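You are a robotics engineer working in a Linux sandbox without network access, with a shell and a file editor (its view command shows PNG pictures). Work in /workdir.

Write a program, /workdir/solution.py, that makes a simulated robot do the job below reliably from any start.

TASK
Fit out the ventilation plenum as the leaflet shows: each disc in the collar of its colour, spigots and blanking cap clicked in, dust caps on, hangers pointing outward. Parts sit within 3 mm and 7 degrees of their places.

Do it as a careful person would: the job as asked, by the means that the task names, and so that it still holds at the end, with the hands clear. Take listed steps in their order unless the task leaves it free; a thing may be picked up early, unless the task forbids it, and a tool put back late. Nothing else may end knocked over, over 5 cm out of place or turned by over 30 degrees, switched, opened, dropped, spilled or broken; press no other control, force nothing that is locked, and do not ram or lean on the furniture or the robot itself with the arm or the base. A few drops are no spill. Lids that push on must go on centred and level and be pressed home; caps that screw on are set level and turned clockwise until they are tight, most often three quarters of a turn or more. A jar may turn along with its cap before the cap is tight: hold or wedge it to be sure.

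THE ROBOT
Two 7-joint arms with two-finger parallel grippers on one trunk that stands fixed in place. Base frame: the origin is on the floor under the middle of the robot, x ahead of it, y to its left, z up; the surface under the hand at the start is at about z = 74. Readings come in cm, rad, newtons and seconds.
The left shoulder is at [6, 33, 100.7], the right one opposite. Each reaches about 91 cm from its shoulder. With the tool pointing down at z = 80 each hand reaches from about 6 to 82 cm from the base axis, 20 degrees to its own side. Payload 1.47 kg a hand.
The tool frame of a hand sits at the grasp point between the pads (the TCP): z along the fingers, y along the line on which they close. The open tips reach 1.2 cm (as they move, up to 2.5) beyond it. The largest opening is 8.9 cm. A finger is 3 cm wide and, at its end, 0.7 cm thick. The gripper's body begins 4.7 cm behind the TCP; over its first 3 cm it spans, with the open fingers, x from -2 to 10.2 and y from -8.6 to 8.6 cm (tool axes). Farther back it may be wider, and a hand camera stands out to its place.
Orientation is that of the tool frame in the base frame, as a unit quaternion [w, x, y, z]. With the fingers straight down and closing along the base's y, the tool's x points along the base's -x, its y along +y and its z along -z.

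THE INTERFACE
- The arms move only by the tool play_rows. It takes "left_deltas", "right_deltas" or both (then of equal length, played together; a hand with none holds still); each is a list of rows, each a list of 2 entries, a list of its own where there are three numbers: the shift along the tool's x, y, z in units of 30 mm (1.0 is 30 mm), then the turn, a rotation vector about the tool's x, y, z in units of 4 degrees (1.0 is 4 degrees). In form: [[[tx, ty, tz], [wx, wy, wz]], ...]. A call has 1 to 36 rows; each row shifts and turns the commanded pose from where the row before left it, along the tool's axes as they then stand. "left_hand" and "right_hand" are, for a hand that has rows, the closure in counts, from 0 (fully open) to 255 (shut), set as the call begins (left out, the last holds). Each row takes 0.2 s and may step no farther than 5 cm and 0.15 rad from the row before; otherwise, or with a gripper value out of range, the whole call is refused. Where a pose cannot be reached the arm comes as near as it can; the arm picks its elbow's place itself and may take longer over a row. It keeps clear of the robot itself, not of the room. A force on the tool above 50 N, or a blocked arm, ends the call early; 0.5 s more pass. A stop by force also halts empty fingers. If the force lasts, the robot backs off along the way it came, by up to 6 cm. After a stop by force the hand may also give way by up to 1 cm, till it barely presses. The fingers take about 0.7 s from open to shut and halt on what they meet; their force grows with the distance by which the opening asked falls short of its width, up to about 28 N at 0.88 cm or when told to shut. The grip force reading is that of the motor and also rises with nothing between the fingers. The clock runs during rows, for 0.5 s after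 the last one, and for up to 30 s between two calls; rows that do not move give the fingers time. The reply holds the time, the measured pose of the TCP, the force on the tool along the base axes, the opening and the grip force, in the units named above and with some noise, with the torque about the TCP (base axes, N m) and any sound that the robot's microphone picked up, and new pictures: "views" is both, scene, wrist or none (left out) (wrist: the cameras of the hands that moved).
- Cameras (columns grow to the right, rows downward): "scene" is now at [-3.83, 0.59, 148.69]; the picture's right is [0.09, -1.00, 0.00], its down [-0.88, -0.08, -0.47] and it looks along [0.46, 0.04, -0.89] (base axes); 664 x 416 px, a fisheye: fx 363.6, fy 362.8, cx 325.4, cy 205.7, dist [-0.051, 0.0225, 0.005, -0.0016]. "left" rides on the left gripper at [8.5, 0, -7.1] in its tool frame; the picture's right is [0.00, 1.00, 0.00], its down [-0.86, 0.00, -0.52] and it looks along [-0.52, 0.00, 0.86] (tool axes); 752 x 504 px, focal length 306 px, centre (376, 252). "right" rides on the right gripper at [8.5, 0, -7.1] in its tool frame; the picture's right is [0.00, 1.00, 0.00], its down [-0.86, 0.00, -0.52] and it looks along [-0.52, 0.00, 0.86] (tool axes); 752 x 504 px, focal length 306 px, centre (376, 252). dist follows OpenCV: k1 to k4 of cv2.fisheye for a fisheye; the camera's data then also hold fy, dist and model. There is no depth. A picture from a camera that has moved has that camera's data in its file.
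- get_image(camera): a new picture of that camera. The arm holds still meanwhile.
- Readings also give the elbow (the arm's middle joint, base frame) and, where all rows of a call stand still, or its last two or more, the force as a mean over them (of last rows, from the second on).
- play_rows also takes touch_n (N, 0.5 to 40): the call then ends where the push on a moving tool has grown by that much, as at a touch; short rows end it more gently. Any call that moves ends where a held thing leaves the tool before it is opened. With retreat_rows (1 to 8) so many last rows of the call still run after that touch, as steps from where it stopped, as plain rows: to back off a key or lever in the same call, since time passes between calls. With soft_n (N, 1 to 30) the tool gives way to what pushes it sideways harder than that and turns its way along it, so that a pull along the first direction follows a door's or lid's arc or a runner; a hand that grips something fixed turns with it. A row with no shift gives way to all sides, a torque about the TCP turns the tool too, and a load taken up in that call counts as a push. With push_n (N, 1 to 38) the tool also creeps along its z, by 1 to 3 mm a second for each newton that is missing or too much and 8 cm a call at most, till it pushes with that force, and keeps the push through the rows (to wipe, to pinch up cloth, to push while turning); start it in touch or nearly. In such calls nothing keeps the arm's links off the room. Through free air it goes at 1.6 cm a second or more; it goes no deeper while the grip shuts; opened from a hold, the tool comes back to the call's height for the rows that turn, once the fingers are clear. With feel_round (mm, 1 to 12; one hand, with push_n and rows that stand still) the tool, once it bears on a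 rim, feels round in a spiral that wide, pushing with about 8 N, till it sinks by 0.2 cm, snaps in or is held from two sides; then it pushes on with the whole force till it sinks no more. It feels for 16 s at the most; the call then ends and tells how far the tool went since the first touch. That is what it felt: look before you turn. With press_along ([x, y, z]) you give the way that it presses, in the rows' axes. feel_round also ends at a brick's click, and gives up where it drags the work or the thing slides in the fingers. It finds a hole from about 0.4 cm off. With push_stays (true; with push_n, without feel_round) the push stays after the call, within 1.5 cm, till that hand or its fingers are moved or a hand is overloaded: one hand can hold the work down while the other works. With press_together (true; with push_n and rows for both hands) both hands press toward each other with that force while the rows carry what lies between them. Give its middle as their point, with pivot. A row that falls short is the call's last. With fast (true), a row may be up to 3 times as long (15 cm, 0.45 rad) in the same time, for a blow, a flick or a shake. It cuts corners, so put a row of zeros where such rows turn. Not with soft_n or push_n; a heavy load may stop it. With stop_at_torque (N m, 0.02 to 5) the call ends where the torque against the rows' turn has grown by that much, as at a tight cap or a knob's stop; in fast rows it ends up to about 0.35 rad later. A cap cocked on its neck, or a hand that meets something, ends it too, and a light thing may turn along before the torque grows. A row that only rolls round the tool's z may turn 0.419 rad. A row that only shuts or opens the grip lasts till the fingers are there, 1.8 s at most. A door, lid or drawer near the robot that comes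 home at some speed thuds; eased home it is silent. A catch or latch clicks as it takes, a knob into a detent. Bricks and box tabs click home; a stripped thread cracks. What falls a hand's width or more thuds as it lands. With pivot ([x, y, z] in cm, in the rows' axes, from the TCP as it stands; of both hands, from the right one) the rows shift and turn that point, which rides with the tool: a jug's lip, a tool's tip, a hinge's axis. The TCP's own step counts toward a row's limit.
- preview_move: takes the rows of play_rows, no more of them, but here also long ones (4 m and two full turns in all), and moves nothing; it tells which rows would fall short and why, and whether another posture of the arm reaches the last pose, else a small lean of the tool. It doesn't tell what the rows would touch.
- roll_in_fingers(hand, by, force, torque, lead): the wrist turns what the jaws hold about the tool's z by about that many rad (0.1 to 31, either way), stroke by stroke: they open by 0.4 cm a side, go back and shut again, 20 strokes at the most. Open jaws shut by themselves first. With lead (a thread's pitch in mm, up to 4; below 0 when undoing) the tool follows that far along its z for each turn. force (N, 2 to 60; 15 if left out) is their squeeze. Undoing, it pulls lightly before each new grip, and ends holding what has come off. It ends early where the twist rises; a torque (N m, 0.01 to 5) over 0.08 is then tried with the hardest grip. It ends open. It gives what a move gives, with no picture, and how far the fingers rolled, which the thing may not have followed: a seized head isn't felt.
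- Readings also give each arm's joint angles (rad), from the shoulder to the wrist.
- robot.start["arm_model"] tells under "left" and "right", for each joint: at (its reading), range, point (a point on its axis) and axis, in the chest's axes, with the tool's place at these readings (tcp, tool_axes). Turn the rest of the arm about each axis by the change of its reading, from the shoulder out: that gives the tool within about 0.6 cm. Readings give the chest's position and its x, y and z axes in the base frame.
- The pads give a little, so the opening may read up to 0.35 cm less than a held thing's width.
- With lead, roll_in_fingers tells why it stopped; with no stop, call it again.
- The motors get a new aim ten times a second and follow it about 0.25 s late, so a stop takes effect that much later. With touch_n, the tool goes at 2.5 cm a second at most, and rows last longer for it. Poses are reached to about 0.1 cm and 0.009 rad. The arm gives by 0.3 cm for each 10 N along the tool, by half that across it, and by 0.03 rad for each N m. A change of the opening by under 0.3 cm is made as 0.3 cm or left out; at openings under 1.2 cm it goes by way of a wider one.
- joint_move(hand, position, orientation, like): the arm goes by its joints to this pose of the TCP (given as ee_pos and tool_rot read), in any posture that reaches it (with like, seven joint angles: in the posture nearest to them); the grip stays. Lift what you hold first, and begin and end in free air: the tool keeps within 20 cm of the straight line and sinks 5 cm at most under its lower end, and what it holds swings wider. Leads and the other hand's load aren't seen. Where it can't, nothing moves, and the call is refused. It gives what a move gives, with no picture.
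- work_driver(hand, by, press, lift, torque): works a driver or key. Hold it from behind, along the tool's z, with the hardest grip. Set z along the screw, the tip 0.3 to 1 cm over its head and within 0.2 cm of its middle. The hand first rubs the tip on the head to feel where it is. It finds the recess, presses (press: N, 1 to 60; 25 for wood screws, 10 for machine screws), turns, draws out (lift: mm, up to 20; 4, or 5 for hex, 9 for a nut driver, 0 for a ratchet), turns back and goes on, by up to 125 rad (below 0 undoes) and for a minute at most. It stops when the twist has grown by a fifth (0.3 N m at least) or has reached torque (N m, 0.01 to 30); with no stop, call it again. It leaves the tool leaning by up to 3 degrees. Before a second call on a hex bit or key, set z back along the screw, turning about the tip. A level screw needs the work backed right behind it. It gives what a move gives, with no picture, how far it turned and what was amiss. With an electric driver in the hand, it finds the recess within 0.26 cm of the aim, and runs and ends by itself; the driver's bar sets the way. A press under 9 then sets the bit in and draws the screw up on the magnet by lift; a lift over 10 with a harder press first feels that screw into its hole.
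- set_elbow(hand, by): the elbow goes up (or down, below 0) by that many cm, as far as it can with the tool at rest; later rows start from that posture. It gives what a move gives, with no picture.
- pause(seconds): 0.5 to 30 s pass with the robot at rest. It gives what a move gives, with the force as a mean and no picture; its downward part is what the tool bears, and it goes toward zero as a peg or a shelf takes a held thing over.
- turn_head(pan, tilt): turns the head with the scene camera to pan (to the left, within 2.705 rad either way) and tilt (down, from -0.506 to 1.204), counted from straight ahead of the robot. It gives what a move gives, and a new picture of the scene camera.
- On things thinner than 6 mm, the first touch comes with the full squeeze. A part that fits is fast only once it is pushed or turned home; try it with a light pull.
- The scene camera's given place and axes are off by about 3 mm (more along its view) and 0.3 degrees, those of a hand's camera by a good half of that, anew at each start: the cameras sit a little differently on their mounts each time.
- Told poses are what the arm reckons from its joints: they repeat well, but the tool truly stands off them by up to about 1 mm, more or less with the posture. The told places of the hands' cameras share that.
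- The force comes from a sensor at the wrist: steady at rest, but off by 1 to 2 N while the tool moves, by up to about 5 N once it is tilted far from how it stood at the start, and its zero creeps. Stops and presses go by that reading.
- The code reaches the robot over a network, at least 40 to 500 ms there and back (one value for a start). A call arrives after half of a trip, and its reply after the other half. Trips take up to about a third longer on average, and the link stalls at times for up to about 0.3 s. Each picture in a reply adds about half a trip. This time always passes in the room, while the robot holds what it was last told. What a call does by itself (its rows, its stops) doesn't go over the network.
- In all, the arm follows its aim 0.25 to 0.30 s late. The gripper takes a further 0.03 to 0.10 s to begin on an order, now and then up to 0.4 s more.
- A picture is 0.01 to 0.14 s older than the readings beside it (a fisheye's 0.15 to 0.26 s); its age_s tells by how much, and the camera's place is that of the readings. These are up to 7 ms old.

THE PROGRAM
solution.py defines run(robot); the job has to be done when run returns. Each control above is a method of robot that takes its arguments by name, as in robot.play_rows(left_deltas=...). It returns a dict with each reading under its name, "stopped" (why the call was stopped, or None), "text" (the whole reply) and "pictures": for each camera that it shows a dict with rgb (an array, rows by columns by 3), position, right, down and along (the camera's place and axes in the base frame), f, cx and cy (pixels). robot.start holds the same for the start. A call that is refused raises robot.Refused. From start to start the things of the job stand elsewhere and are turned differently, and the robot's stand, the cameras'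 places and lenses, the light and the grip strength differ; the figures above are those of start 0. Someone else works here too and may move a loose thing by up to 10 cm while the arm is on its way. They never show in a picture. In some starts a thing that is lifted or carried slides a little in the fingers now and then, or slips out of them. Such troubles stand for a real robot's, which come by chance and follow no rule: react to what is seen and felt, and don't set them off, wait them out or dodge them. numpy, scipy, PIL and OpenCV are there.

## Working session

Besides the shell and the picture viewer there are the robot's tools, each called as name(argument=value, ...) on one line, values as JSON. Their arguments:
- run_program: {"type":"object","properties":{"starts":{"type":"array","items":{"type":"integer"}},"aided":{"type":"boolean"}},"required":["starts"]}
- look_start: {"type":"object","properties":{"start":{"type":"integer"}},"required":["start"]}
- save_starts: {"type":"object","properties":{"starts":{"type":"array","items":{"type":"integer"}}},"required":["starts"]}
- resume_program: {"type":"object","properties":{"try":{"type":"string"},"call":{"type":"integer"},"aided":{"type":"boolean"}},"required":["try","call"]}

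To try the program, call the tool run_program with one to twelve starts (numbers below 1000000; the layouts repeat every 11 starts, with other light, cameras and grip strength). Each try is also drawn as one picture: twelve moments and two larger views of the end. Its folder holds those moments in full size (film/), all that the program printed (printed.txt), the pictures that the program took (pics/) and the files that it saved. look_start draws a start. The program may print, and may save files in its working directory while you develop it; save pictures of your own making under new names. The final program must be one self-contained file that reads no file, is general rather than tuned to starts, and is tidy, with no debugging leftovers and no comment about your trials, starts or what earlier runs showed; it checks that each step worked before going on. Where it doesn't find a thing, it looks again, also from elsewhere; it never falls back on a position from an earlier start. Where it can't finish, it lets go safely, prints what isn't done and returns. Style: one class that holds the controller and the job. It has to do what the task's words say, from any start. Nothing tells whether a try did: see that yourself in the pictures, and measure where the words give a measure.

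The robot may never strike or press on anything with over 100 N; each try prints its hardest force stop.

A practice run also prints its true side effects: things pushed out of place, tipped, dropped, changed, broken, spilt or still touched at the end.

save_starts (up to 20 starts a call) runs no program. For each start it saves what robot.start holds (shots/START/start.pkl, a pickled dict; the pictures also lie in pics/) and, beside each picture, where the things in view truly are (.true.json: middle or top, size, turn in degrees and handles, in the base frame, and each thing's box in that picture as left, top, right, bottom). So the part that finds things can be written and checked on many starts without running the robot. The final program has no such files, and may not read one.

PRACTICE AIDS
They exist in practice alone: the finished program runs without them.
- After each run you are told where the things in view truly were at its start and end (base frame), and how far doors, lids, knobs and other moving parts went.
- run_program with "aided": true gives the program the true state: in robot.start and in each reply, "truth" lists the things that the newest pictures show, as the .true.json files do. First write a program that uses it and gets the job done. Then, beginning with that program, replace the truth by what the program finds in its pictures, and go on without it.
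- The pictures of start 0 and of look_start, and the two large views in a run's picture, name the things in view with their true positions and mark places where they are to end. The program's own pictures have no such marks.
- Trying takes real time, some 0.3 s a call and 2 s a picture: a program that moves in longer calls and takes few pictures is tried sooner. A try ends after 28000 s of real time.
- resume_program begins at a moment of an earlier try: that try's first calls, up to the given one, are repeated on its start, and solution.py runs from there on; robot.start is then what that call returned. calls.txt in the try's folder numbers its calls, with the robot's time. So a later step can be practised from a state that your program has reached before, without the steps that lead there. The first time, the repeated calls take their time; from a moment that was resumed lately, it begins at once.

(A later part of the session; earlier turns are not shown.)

View /workdir/v/m_a.png

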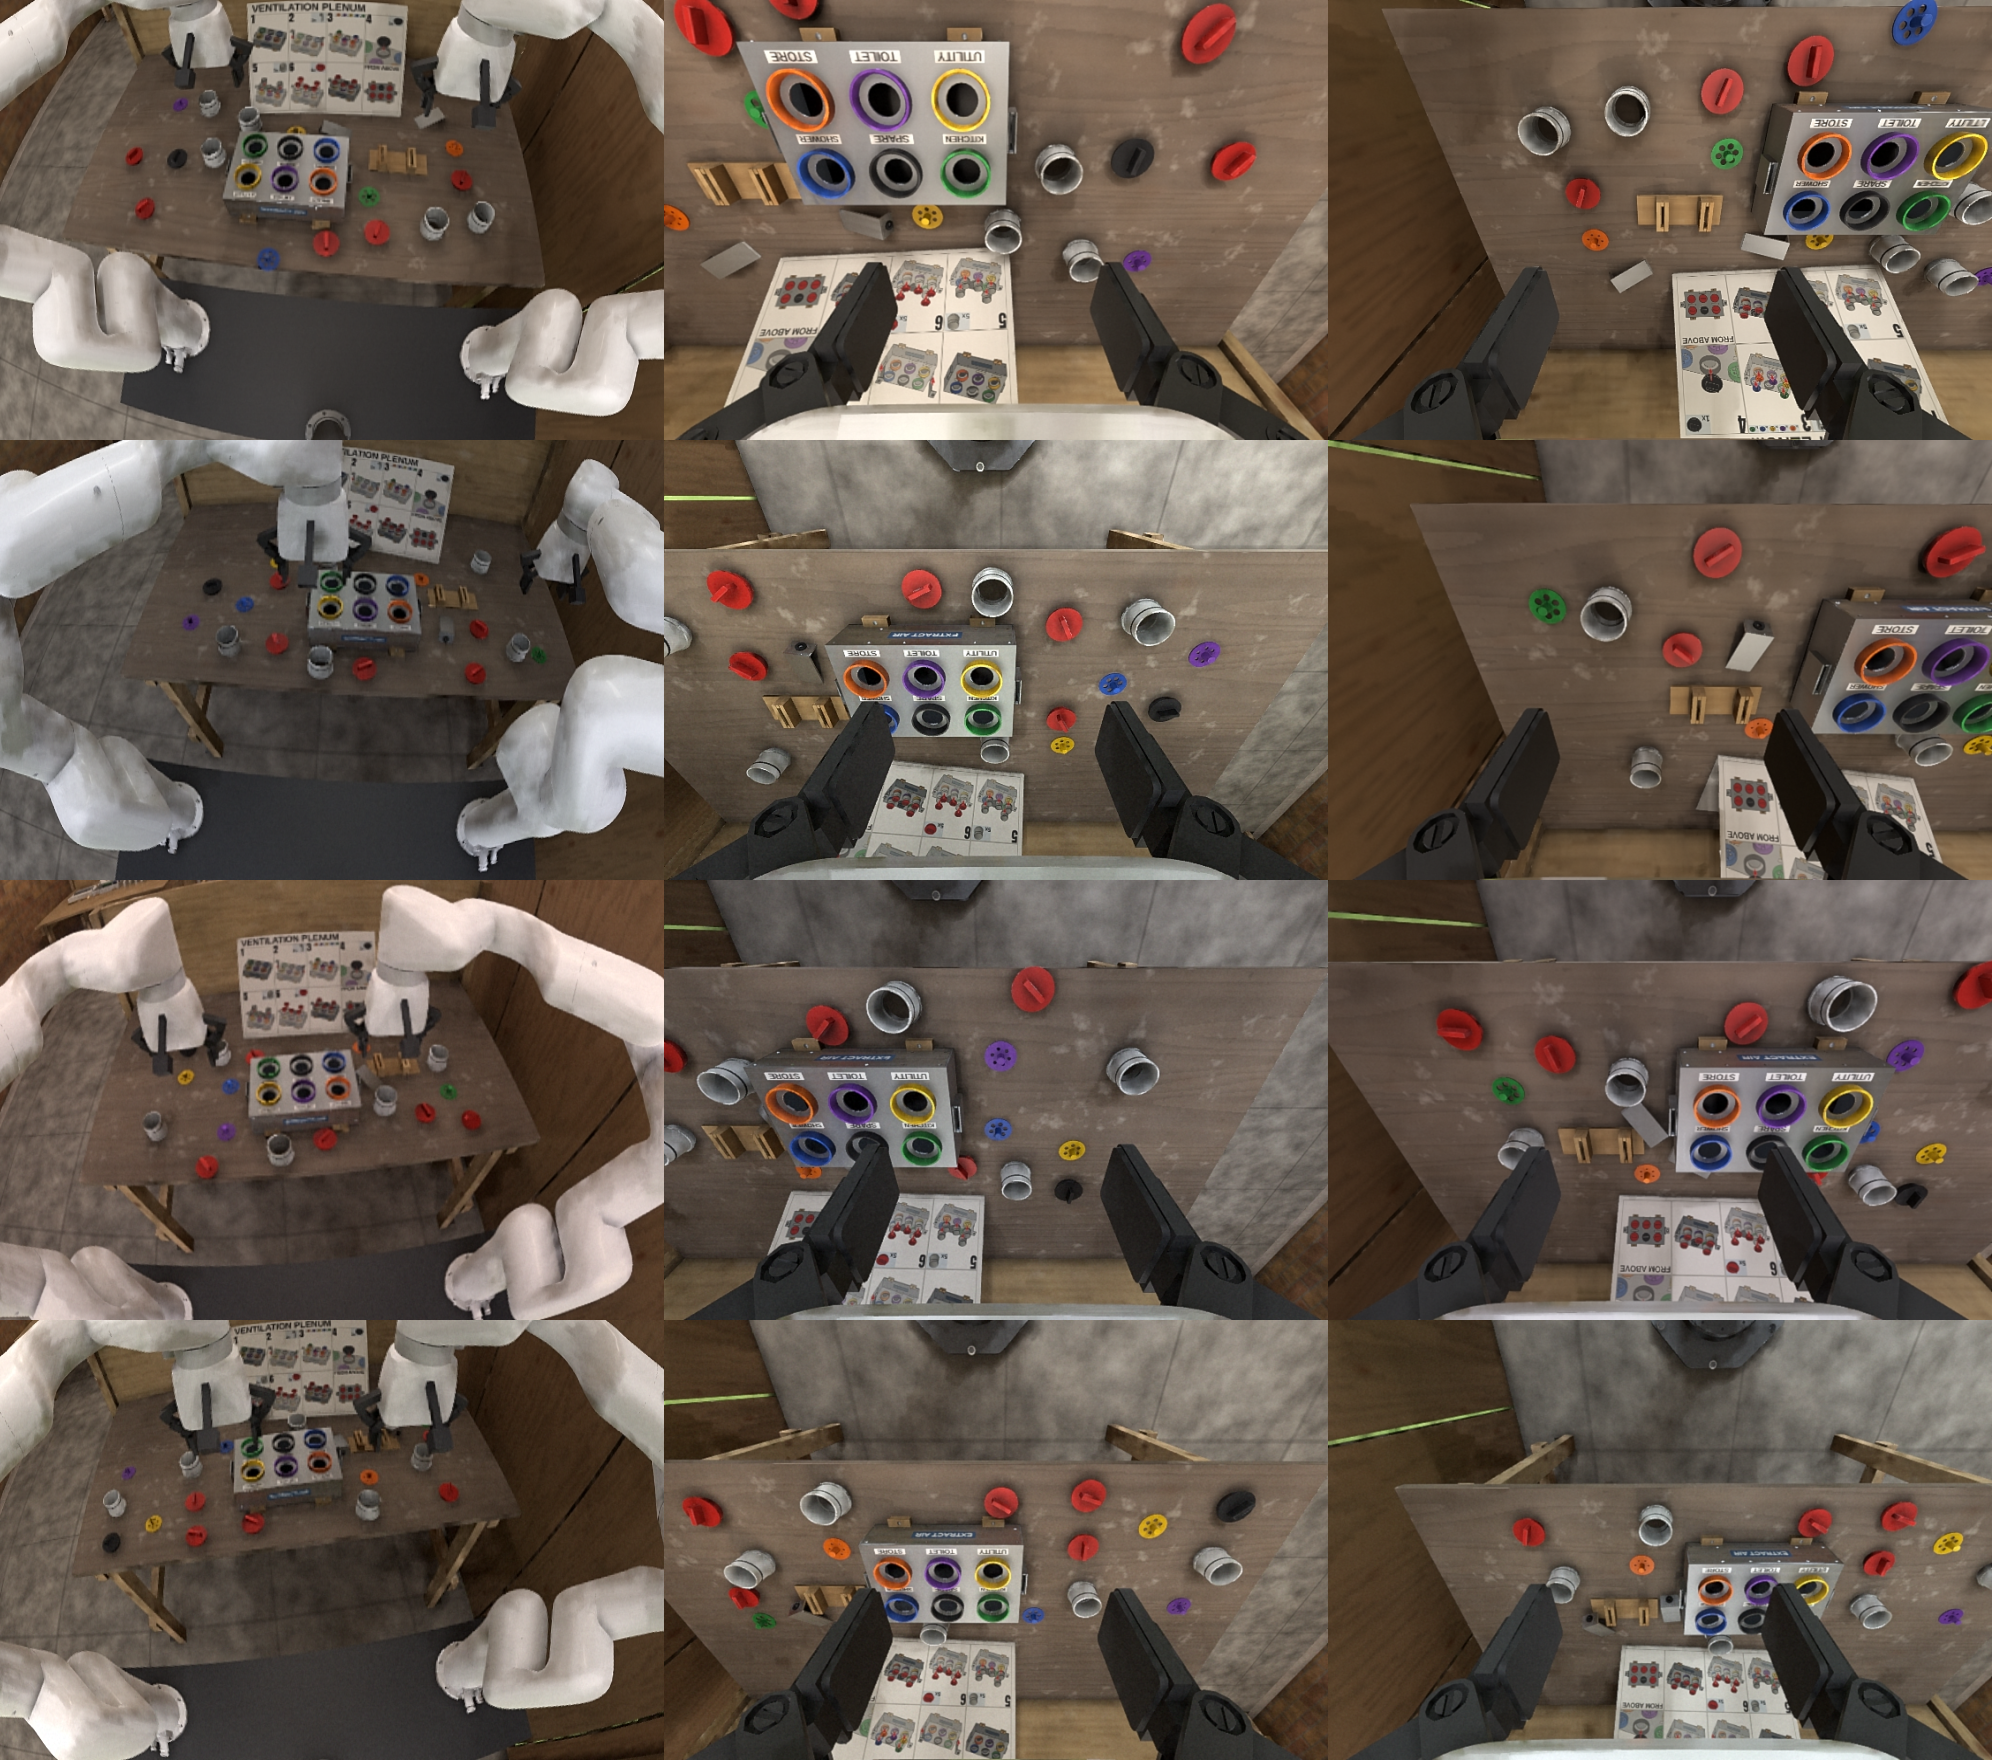

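View /workdir/v/m_b.png

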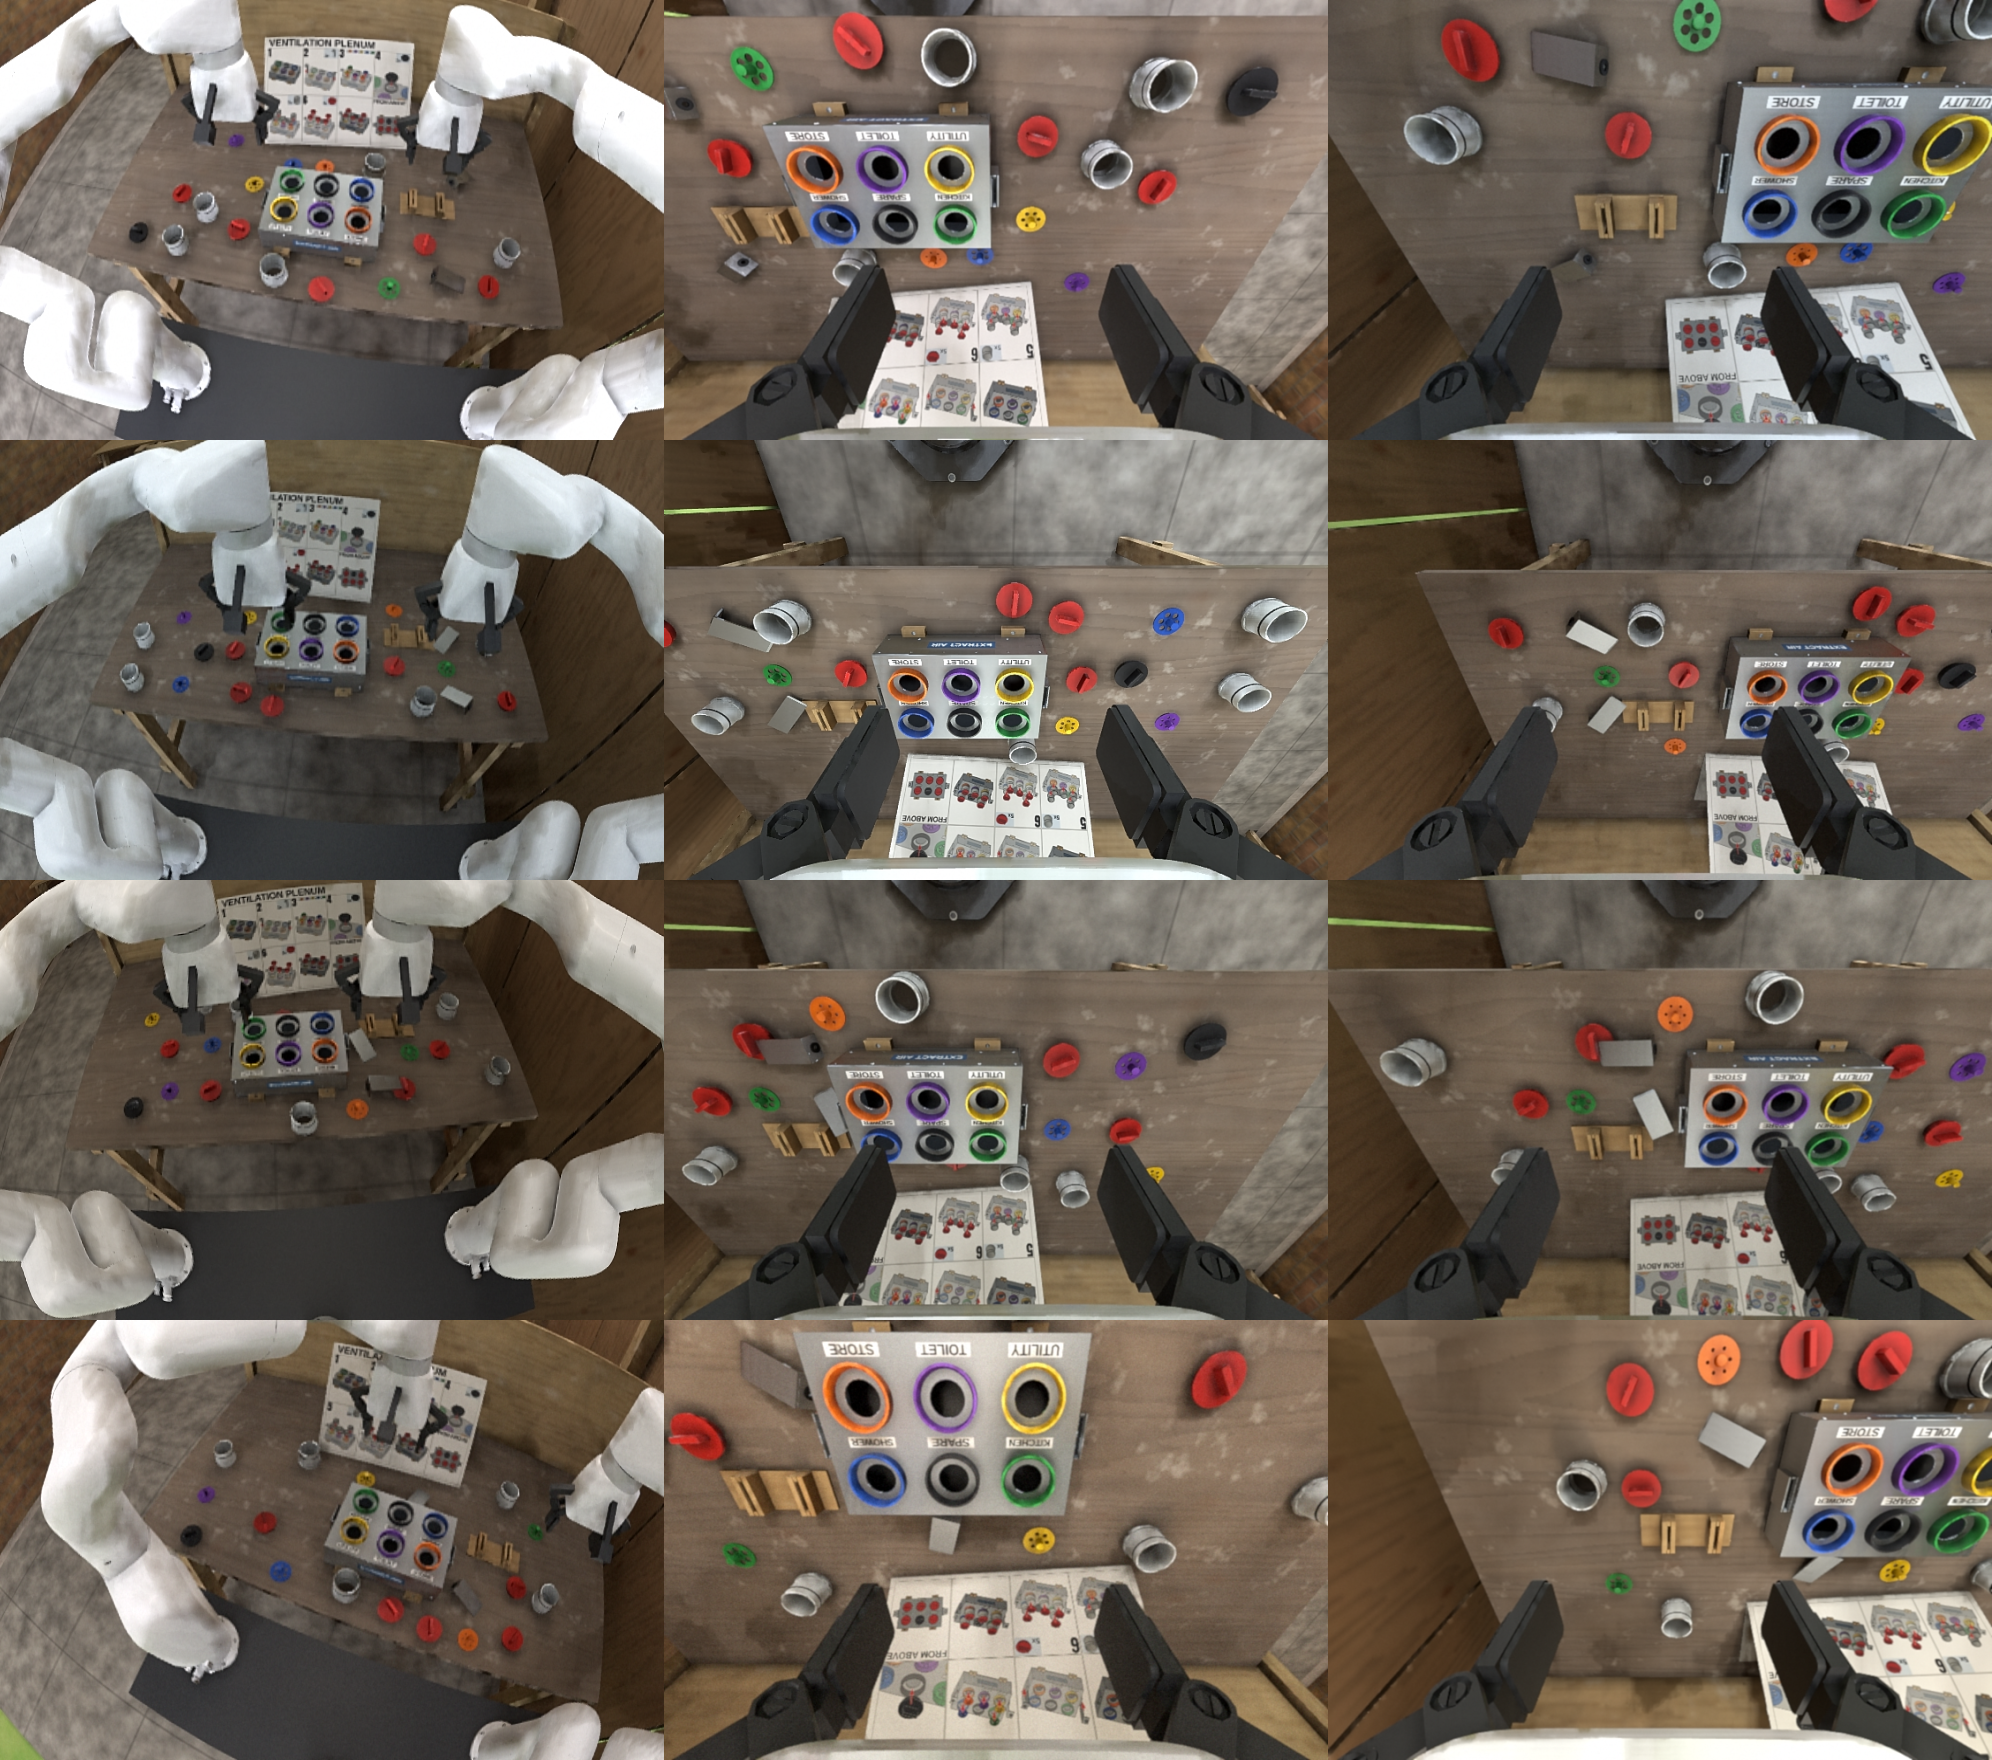

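View /workdir/v/m_c.png

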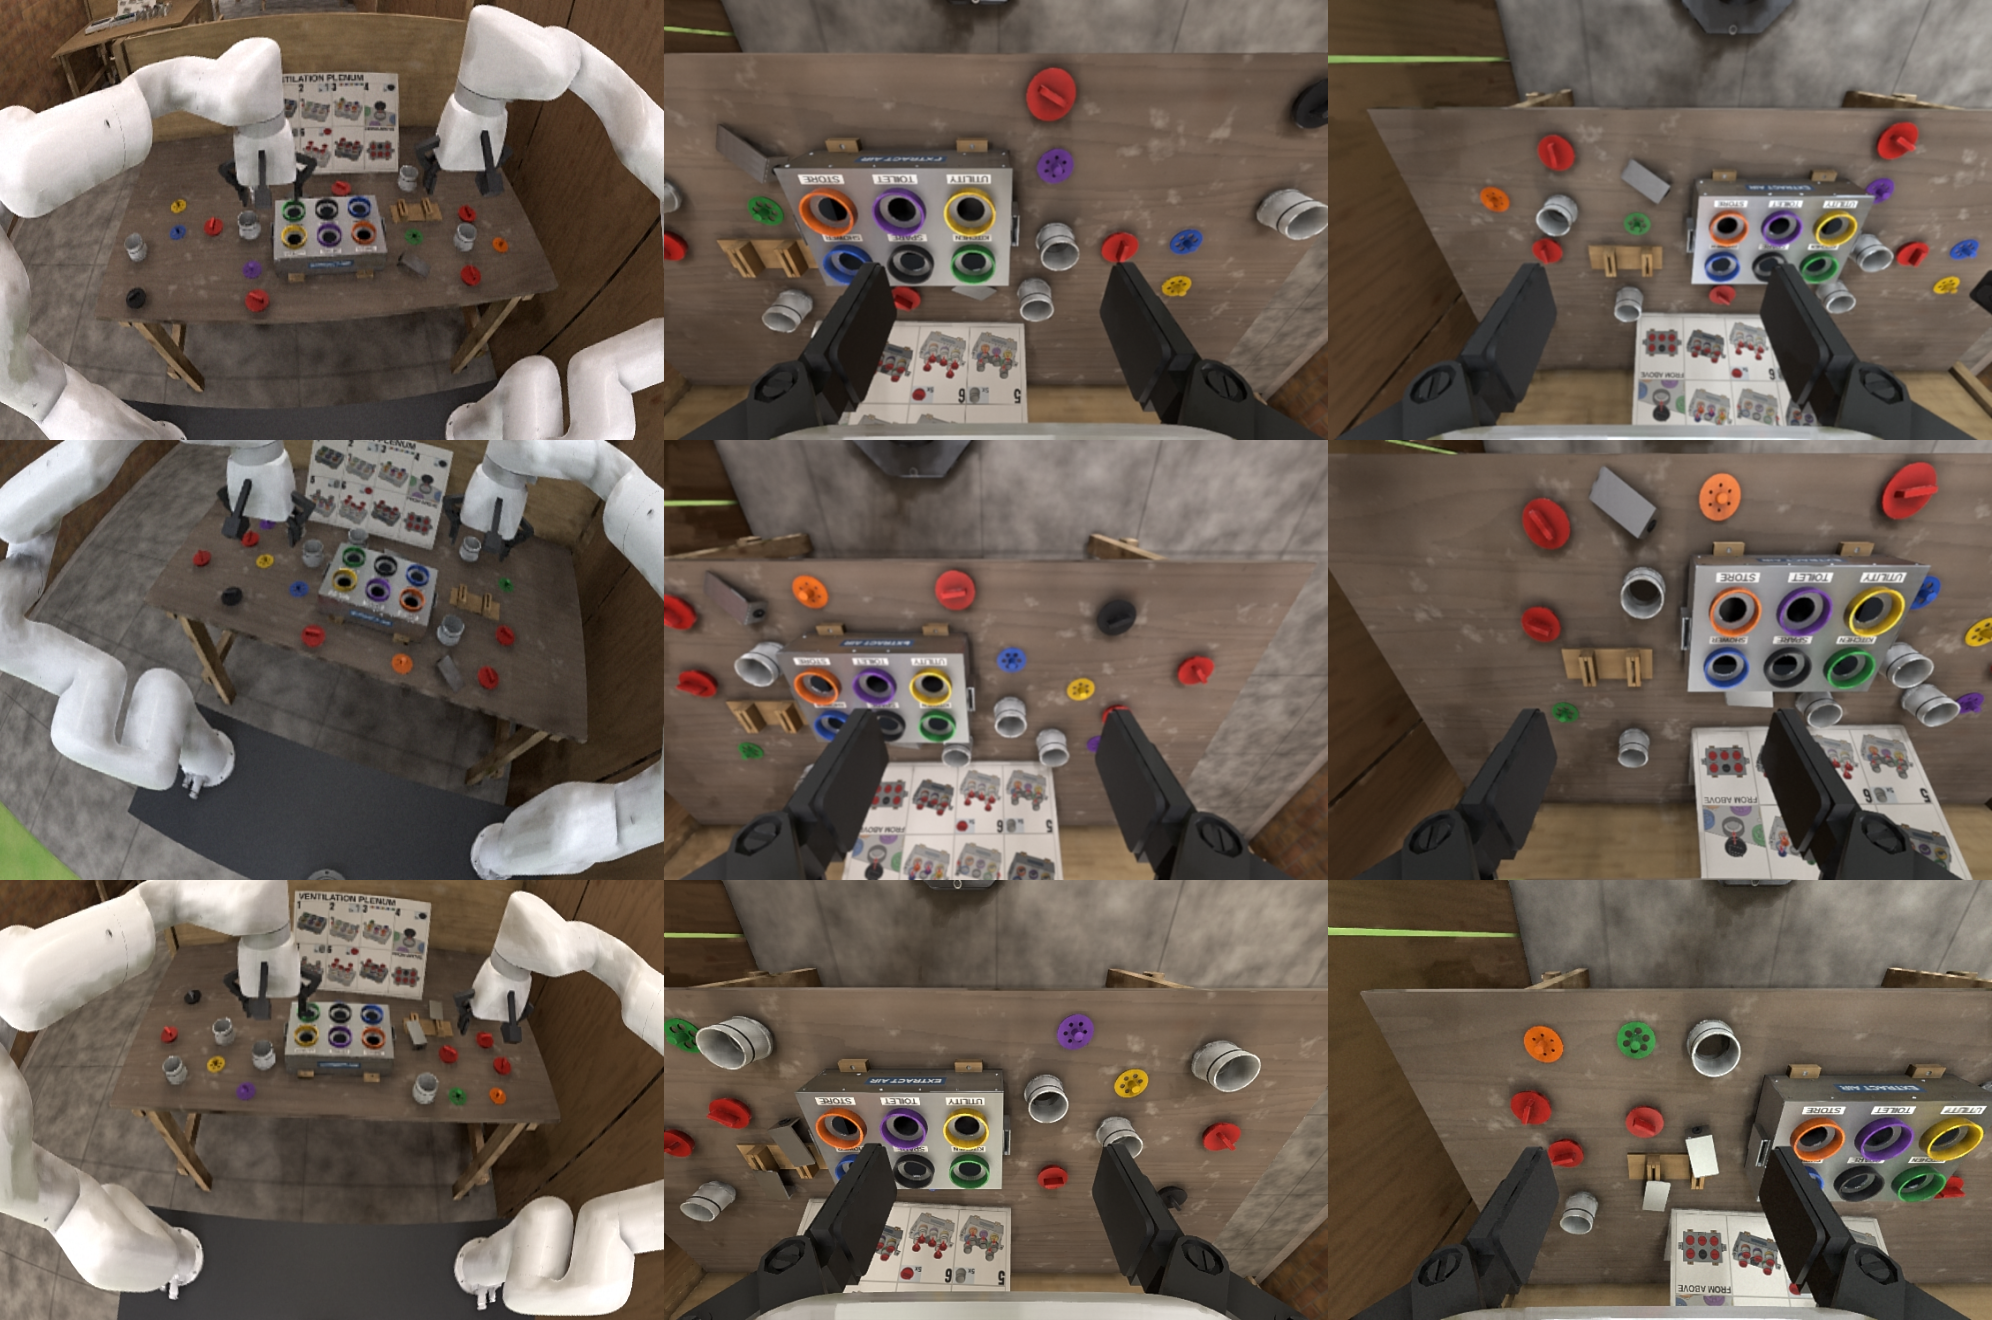

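```bash
cd /workdir; cat > base.py <<'E'
import numpy as np, cv2, pickle, math, time
from scipy.spatial.transform import Rotation as Rot

DOWN = np.array([[-1.,0,0],[0,1,0],[0,0,-1]])
CAM_P = np.array([8.5,0,-7.1])
CAM_R = np.array([[0,1,0],[-0.856,0,-0.517],[-0.517,0,0.856]]).T
def Rz(a): return Rot.from_euler('z',a,degrees=True).as_matrix()
def Ry(a): return Rot.from_euler('y',a,degrees=True).as_matrix()
def Rx(a): return Rot.from_euler('x',a,degrees=True).as_matrix()
def q2R(q): return Rot.from_quat([q[1],q[2],q[3],q[0]]).as_matrix()
def R2q(R):
    q=Rot.from_matrix(R).as_quat(); return [float(q[3]),float(q[0]),float(q[1]),float(q[2])]
class B:
    def __init__(s,robot):
        s.r=robot; s.st=dict(robot.start); s.n=0; s.saved={}
    def upd(s,rep):
        s.st.update(rep); s.rep=rep
        if rep.get('stopped'): print('STOP',rep['stopped'])
        return rep
    def pose(s,h): return np.array(s.st[h+'_ee_pos'],float), q2R(s.st[h+'_tool_rot'])
    def rows(s,p0,R0,p1,R1,step=4.0,rs=0.13):
        rv=Rot.from_matrix(R0.T@R1).as_rotvec()
        n=max(1,int(math.ceil(max(np.linalg.norm(p1-p0)/step,np.linalg.norm(rv)/rs))))
        out=[];R=R0
        for i in range(n):
            out.append([list(map(float,R.T@(p1-p0)/n/3)),list(map(float,np.degrees(rv)/n/4))])
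            R=R@Rot.from_rotvec(rv/n).as_matrix()
        return out
    def go(s,h,p,R=None,grip=None,step=4.0,**kw):
        p0,R0=s.pose(h); R=R0 if R is None else R
        rows=s.rows(p0,R0,np.array(p,float),R,step)
        for i in range(0,len(rows),36):
            a={h+'_deltas':rows[i:i+36]}
            if grip is not None: a[h+'_hand']=grip
            rep=s.upd(s.r.play_rows(**a,**kw))
        p1,R1=s.pose(h)
        print(h,'go',np.round(p,2),'err',np.round(p1-p,2),round(np.degrees(Rot.from_matrix(R.T@R1).magnitude()),2),'F',s.st[h+'_contact_force'],'w',s.st[h+'_grip_width'],'q',np.round(s.st[h+'_joint angles'],2),'t',s.st['time_s'])
        return rep
    def cam_at(s,h,target,dist,az,el):
        # camera looks at target from dist; az: heading of the view; el: angle from straight down
        R=Rz(az)@Ry(-(el-31.1))@DOWN
        along=R@CAM_R[:,2]
        c=np.array(target,float)-dist*along
        return c-R@CAM_P,R
    def snap(s,h,name):
        rep=s.upd(s.r.get_image(camera=h))
        p=rep['pictures'][h]
        pickle.dump(dict(pic=p,truth=rep.get('truth'),st={k:v for k,v in s.st.items() if k not in('pictures','arm_model','truth')}),open(name+'.pkl','wb'))
        cv2.imwrite(name+'.png',p['rgb'][:,:,::-1])
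        return p
E
cat base.py - > solution.py <<'E'
def run(robot):
    b=B(robot)
    print(robot.start.get('truth'))
    print([x for x in dir(robot) if not x.startswith('_')])
    b.go('right',[36,-35,110],grip=255)
    print(b.rep['text'])
    b.go('left',[44,26,108],grip=0)
    b.go('left',*b.cam_at('left',[76,9,90],28,0,65)); b.snap('left','leaf_all')
    for i,(y,z) in enumerate([(22,97),(10,97),(-2,97),(22,83),(10,83),(-2,83)]):
        p,R=b.cam_at('left',[74+(z-74)*.25,y,z],19,0,62)
        b.go('left',p,R); b.snap('left',f'leaf{i}')
    b.go('left',[44,26,108],DOWN)
    b.go('left',*b.cam_at('left',[44,27,80],17,-90,35)); b.snap('left','pl_left')
    b.go('left',*b.cam_at('left',[44,27,80],17,0,15)); b.snap('left','pl_left2')
    b.go('left',*b.cam_at('left',[44,14,82],22,0,0)); b.snap('left','pl_top')
    b.go('left',[44,40,108],DOWN)
    b.go('right',*b.cam_at('right',[66.6,-22.2,75],17,0,31),grip=0); b.snap('right','h1a')
    b.go('right',*b.cam_at('right',[66.6,-22.2,75],17,25,60)); b.snap('right','h1b')
    b.go('right',[60,-22,100],DOWN)
    b.go('right',*b.cam_at('right',[66.6,-22.2,75],17,115,50)); b.snap('right','h1c')
    b.go('right',[60,-22,100],DOWN)
    b.go('right',*b.cam_at('right',[66.6,-22.2,75],17,-65,55)); b.snap('right','h1d')
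    b.go('right',[50,-22,100],DOWN)
    b.go('right',*b.cam_at('right',[44,0,80],19,90,45)); b.snap('right','pl_right')
    b.go('right',[40,-22,100],DOWN)
    b.go('right',*b.cam_at('right',[35,-22,77],19,0,45)); b.snap('right','sp')
    print(b.rep['text'])
E
```

```text
(no output)
```

run_program(starts=[0], aided=true)

```text
start 0: the program ran to its end; ended at 65 s after 40 calls; force stops 0; side effects: none; picture: runs/003_start0/film.png
truly, at the start (base frame, cm): green restrictor disc middle [40.9, -5.2, 75.1], turned -78.0 degrees; red dust cap middle [31.7, -7.2, 75.6], turned 161.0 degrees; blue restrictor disc middle [23.7, 16.4, 75.1], turned 45.0 degrees; red dust cap middle [47.5, -29.0, 75.6], turned -21.0 degrees; yellow restrictor disc middle [57.7, 14.7, 75.1], turned -1.0 degrees; red dust cap middle [32.5, 50.8, 75.6], turned -40.0 degrees; purple restrictor disc middle [67.6, 52.6, 75.1], turned -26.0 degrees; red dust cap middle [47.8, 60.8, 75.6], turned -32.0 degrees; orange restrictor disc middle [58.0, -28.5, 75.1], turned 143.0 degrees; red dust cap middle [28.1, 3.9, 75.6], turned 5.0 degrees; hanger bracket middle [66.6, -22.2, 74.2], turned -66.0 degrees; hanger bracket middle [58.6, 4.4, 74.2], turned 86.0 degrees; duct spigot middle [65.2, 41.2, 76.7], turned 56.0 degrees; black blanking cap middle [47.4, 46.0, 75.6], turned -10.0 degrees; duct spigot middle [59.0, 27.3, 76.7], turned 5.0 degrees; duct spigot middle [48.4, 35.0, 76.7], turned -93.0 degrees
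truly, at the end (base frame, cm): green restrictor disc middle [40.9, -5.2, 75.1], turned -78.0 degrees; red dust cap middle [31.7, -7.2, 75.6], turned 161.0 degrees; blue restrictor disc middle [23.7, 16.4, 75.1], turned 45.0 degrees; red dust cap middle [47.5, -29.0, 75.6], turned -21.0 degrees; yellow restrictor disc middle [57.7, 14.7, 75.1], turned -1.0 degrees; red dust cap middle [32.5, 50.8, 75.6], turned -40.0 degrees; purple restrictor disc middle [67.6, 52.6, 75.1], turned -26.0 degrees; red dust cap middle [47.8, 60.8, 75.6], turned -32.0 degrees; orange restrictor disc middle [58.0, -28.5, 75.1], turned 143.0 degrees; red dust cap middle [28.1, 3.9, 75.6], turned 5.0 degrees; hanger bracket middle [66.6, -22.2, 74.2], turned -66.0 degrees; hanger bracket middle [58.6, 4.4, 74.2], turned 86.0 degrees; duct spigot middle [65.2, 41.2, 76.7], turned 56.0 degrees; black blanking cap middle [47.4, 46.0, 75.6], turned -10.0 degrees; duct spigot middle [59.0, 27.3, 76.7], turned 5.0 degrees; duct spigot middle [48.4, 35.0, 76.7], turned -93.0 degrees
w 8.88 q [ 0.8   0.77 -0.47  0.98  0.07  0.97 -2.64] t 12.9
left go [70.41 22.   90.18] err [ 0.06 -0.21  0.04] 0.26 F [-0.2, 0.1, 0.3] w 8.88 q [ 0.39  0.41 -0.22  1.93 -0.05  0.28 -2.89] t 16.2
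left go [70.41 10.   90.18] err [0.   0.26 0.01] 0.12 F [-0.2, -0.2, 0.3] w 8.88 q [ 0.62  0.51 -0.28  1.77 -0.17  0.38 -2.6 ] t 18.7
left go [70.41 -2.   90.18] err [-0.04 -0.05 -0.01] 0.12 F [-0.1, -0.1, 0.4] w 8.88 q [ 0.78  0.7  -0.3   1.45 -0.18  0.56 -2.42] t 21.3
left go [ 44  26 108] err [ 0.03 -0.04 -0.02] 0.51 F [-0.3, 0.2, 0.3] w 8.88 q [ 0.63 -0.34 -0.37  2.04 -0.13  1.42 -2.84] t 24.9
left go [44.   27.8  87.42] err [-0.12 -0.58  5.79] 25.59 F [0.0, 0.3, 0.4] w 8.88 q [ 2.21 -2.02 -0.81  2.26 -1.46  2.38 -3.06] t 27.7
left go [45.79 27.   87.24] err [0.18 0.11 0.03] 0.41 F [0.3, 0.6, 0.3] w 8.88 q [ 2.09 -1.65 -1.23  2.02 -1.23  2.06 -2.06] t 30.6
left go [47.6  14.   93.53] err [-0.09  0.07  0.09] 0.52 F [0.2, -0.1, 0.1] w 8.88 q [ 2.6  -1.47 -1.27  1.5  -0.96  2.13 -1.94] t 33.2
left go [ 44  40 108] err [-0.1  -0.07 -0.06] 0.38 F [0.0, -0.1, 0.1] w 8.88 q [ 1.91 -1.49 -0.73  1.9  -1.13  2.31 -2.26] t 36.6
right go [ 66.32 -22.2   82.45] err [-0.12 -0.15 -0.06] 0.21 F [0.1, 0.0, 0.1] w 8.88 q [ 0.32  0.64 -0.18  1.58  0.13  0.94 -3.04] t 41.0
right go [ 63.11 -23.83  81.38] err [ 0.07 -0.02 -0.08] 0.25 F [0.3, -0.2, 0.3] w 8.88 q [-0.53  0.51  0.59  2.2  -0.59  0.07 -3.06] t 44.2
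right go [ 60 -22 100] err [ 0.05 -0.05  0.05] 0.36 F [-0.2, 0.0, 0.0] w 8.88 q [-0.58  0.4   0.95  1.61 -0.33  1.31 -2.71] t 46.6
right go [ 67.74 -24.64  81.96] err [-4.72  1.63 11.05] 71.36 F [-0.4, 0.4, -0.1] w 8.88 q [-0.78  1.56  1.96  1.59 -1.46  1.84 -3.06] t 48.7
right go [ 60 -22 100] err [-0.06  0.07  0.02] 0.34 F [-0.4, 0.1, 0.3] w 8.88 q [-0.7   1.35  1.99  1.52 -1.35  1.99 -2.23] t 50.9
right go [ 65.21 -19.22  81.7 ] err [-0.08  0.   -0.03] 0.21 F [-0.4, 0.1, 0.2] w 8.88 q [-0.52  1.43  1.57  1.59 -1.77  1.81 -0.98] t 53.8
right go [ 50 -22 100] err [ 0.04 -0.02  0.07] 0.53 F [-0.1, -0.2, -0.1] w 8.88 q [-0.91  1.41  2.1   1.9  -1.22  2.   -2.03] t 56.9
right go [44.   -3.49 88.58] err [ 0.87 -2.43  1.35] 12.2 F [0.2, 0.3, 0.1] w 8.88 q [-0.64  1.87  2.05  2.15 -1.57  1.92 -3.06] t 60.0
right go [ 40 -22 100] err [-0.07 -0.01  0.03] 0.46 F [-0.1, 0.2, 0.3] w 8.88 q [-1.03  1.51  2.24  2.22 -1.08  2.04 -1.82] t 63.3
right go [ 31.51 -22.    85.58] err [-0.   -0.11  0.  ] 0.42 F [-0.2, 0.0, 0.0] w 8.88 q [-1.43  1.73  1.99  2.91 -1.44  1.8  -1.71] t 65.1
taken
```

```bash
cd /workdir; ls runs/003_start0 runs/003_start0/* | head -80; head -c 5000 runs/003_start0/printed.txt | tail -c 2500
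```

```text
runs/003_start0/calls.txt
runs/003_start0/film.png
runs/003_start0/h1a.pkl
runs/003_start0/h1a.png
runs/003_start0/h1b.pkl
runs/003_start0/h1b.png
runs/003_start0/h1c.pkl
runs/003_start0/h1c.png
runs/003_start0/h1d.pkl
runs/003_start0/h1d.png
runs/003_start0/leaf0.pkl
runs/003_start0/leaf0.png
runs/003_start0/leaf1.pkl
runs/003_start0/leaf1.png
runs/003_start0/leaf2.pkl
runs/003_start0/leaf2.png
runs/003_start0/leaf3.pkl
runs/003_start0/leaf3.png
runs/003_start0/leaf4.pkl
runs/003_start0/leaf4.png
runs/003_start0/leaf5.pkl
runs/003_start0/leaf5.png
runs/003_start0/leaf_all.pkl
runs/003_start0/leaf_all.png
runs/003_start0/pl_left.pkl
runs/003_start0/pl_left.png
runs/003_start0/pl_left2.pkl
runs/003_start0/pl_left2.png
runs/003_start0/pl_right.pkl
runs/003_start0/pl_right.png
runs/003_start0/pl_top.pkl
runs/003_start0/pl_top.png
runs/003_start0/printed.txt
runs/003_start0/solution.py
runs/003_start0/sp.pkl
runs/003_start0/sp.png

runs/003_start0:
calls.txt
film
film.png
h1a.pkl
h1a.png
h1b.pkl
h1b.png
h1c.pkl
h1c.png
h1d.pkl
h1d.png
leaf0.pkl
leaf0.png
leaf1.pkl
leaf1.png
leaf2.pkl
leaf2.png
leaf3.pkl
leaf3.png
leaf4.pkl
leaf4.png
leaf5.pkl
leaf5.png
leaf_all.pkl
leaf_all.png
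pics
pl_left.pkl
pl_left.png
pl_left2.pkl
pl_left2.png
pl_right.pkl
pl_right.png
pl_top.pkl
pl_top.png
printed.txt
solution.py
sp.pkl
sp.png

runs/003_start0/film:
00_0s.png
01_6s.png
]
left_grip_width: 8.88
left_grasp_force: 0.0
left_joint angles: [1.18, -0.506, -0.784, 2.093, -0.358, 1.435, -2.627]
left_elbow: [5.19, 44.61, 128.09]
right_ee_pos: [36.05, -34.93, 109.97]
right_tool_rot: [0.001, -0.001, 1.0, 0.0]
right_contact_force: [0.2, -0.1, 0.2]
right_ft_torque: [0.01, 0.03, 0.01]
right_grip_width: 0.0
right_grasp_force: 22.2
right_joint angles: [0.937, -0.808, -0.609, 2.166, -0.429, 1.676, -2.704]
right_elbow: [-2.39, -49.5, 124.0]
right joints allow a turn about the tool's z of: [6.283, -1.396]
chest position: [0.0, -0.01, 100.71]
chest axes: [[1.0, 0.0, 0.0], [0.0, 1.0, 0.0], [0.0, 0.0, 1.0]]
head pan, tilt: [0.093, 1.087]
left go [ 44  26 108] err [ 0.01 -0.01  0.01] 0.11 F [0.1, 0.0, -0.1] w 8.88 q [ 1.19 -0.48 -0.78  2.02 -0.34  1.48 -2.64] t 3.4
left go [ 61.63   9.   100.67] err [ 0.07  0.1  -0.02] 0.31 F [0.5, 0.2, 0.9] w 8.88 q [ 1.25  0.16 -0.82  2.01 -0.28  0.51 -2.47] t 5.5
left go [ 73.91  22.   104.18] err [-0.05 -0.24  0.04] 0.23 F [-0.1, -0.2, 0.3] w 8.88 q [ 0.63  0.39 -0.53  1.59  0.16  0.68 -3.06] t 8.4
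left go [ 73.91  10.   104.18] err [0.05 0.26 0.02] 0.17 F [-0.1, 0.0, 0.4] w 8.88 q [ 0.73  0.52 -0.49  1.4   0.08  0.77 -2.82] t 11.0
left go [ 73.91  -2.   104.18] err [-0.1  -0.03 -0.15] 0.42 F [-0.3, -0.1, 0.1] w 8.88 q [ 0.8   0.77 -0.47  0.98  0.07  0.97 -2.64] t 12.9
left go [70.41 22.   90.18] err [ 0.06 -0.21  0.04] 0.26 F [-0.2, 0.1, 0.3] w 8.88 q [ 0.39  0.41 -0.22  1.93 -0.05  0.28 -2.89] t 16.2
left go [70.41 10.   90.18] err [0.   0.26 0.01] 0.12 F [-0.2, -0.2, 0.3] w 8.88 q [ 0.62  0.51 -0.28  1.77 -0.17  0.38 -2.6 ] t 18.7
left go [70.41 -2.   90.18] err [-0.04 -0.05 -0.01] 0.12 F [-0.1, -0.1, 0.4] w 8.88 q [ 0.78  0.7  -0.3   1.45 -0.18  0.56 -2.42] t 21.3
left go [ 44  26 108] err [ 0.03 -0.04 -0.02] 0.51 F [-0.3, 0.2, 0.3] w 8.88 q [ 0.63 -0.34 -0.37  2.04 -0.13  1.42 -2.84] t 24.9
left go [44.   27.8  87.42] err [-0.12 -0.58  5.79] 25.59 F [0.0, 0.3, 0.4] w 8.88 q [ 2.21 -2.02 -0.81  2.26 -1.46  2.38 -3.06] t 27.7
left go [45.79 27.   87.24] err [0.18 0.11 0.03] 0.41 F [0.3, 0.6, 0.3] w 8.88 q [ 2.09 -1.65 -1.23  2.02 -1.23  2.06 -2.06] t 30.6
left go [47.6  14.   93.53] err [-0.09  0.07  0.09] 0.52 F [0.2, -0.1, 0.1] w 8.88 q [ 2.6  -1.47 -1.27  1.5  -0.96  2.13 -1.94] t 33.2
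left go [ 44  40 108] err [-0.1  -0.07 -0.06] 0.38 F [0.0, -0.1, 0.1] w 8.88 q [ 1.91 -1.49 -0.73  1.9  -1.13  2.31 -2.26] t 36.6
right go [ 66.32 -22.2   82.45] err [-0.12 -0.15 -0.06] 0.21 F [0.1, 0.0, 0.1] w 8.88 q [ 
```

```bash
cd /workdir; cat > mg.py <<'E'
import sys,cv2,numpy as np
# usage: mg.py out cols scale rot files...
out,cols,sc,rot=sys.argv[1],int(sys.argv[2]),float(sys.argv[3]),int(sys.argv[4])
ims=[]
for f in sys.argv[5:]:
    crop=None
    if ':' in f: f,c=f.split(':'); crop=list(map(int,c.split(',')))
    im=cv2.imread(f)
    if crop: im=im[crop[1]:crop[3],crop[0]:crop[2]]
    if rot: im=im[::-1,::-1]
    im=cv2.resize(im,None,fx=sc,fy=sc,interpolation=cv2.INTER_CUBIC if sc>1 else cv2.INTER_AREA)
    cv2.putText(im,f.split('/')[-1][:-4],(3,12),0,0.4,(0,255,255),1)
    ims.append(im)
H=max(i.shape[0] for i in ims);W=max(i.shape[1] for i in ims)
rows=(len(ims)+cols-1)//cols
o=np.zeros((rows*H,cols*W,3),np.uint8)
for k,i in enumerate(ims): o[k//cols*H:k//cols*H+i.shape[0],k%cols*W:k%cols*W+i.shape[1]]=i
cv2.imwrite(out,o)
E
R=runs/003_start0; python3 mg.py v/a.png 2 1.2 1 $R/leaf0.png $R/leaf2.png $R/leaf3.png $R/leaf5.png; python3 mg.py v/b.png 2 1 0 $R/pl_left2.png $R/pl_right.png $R/h1a.png $R/h1b.png $R/h1d.png $R/sp.png; grep -o "\['[a-zA-Z_]*', .*\]" $R/printed.txt | tail -1; cat $R/calls.txt | head
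```

```text
['Refused', 'start']
1 2.5 s play_rows
2 3.4 s play_rows
3 5.5 s play_rows
4 5.7 s get_image
5 8.4 s play_rows
6 8.6 s get_image
7 11.0 s play_rows
8 11.2 s get_image
9 12.9 s play_rows
10 13.1 s get_image
```

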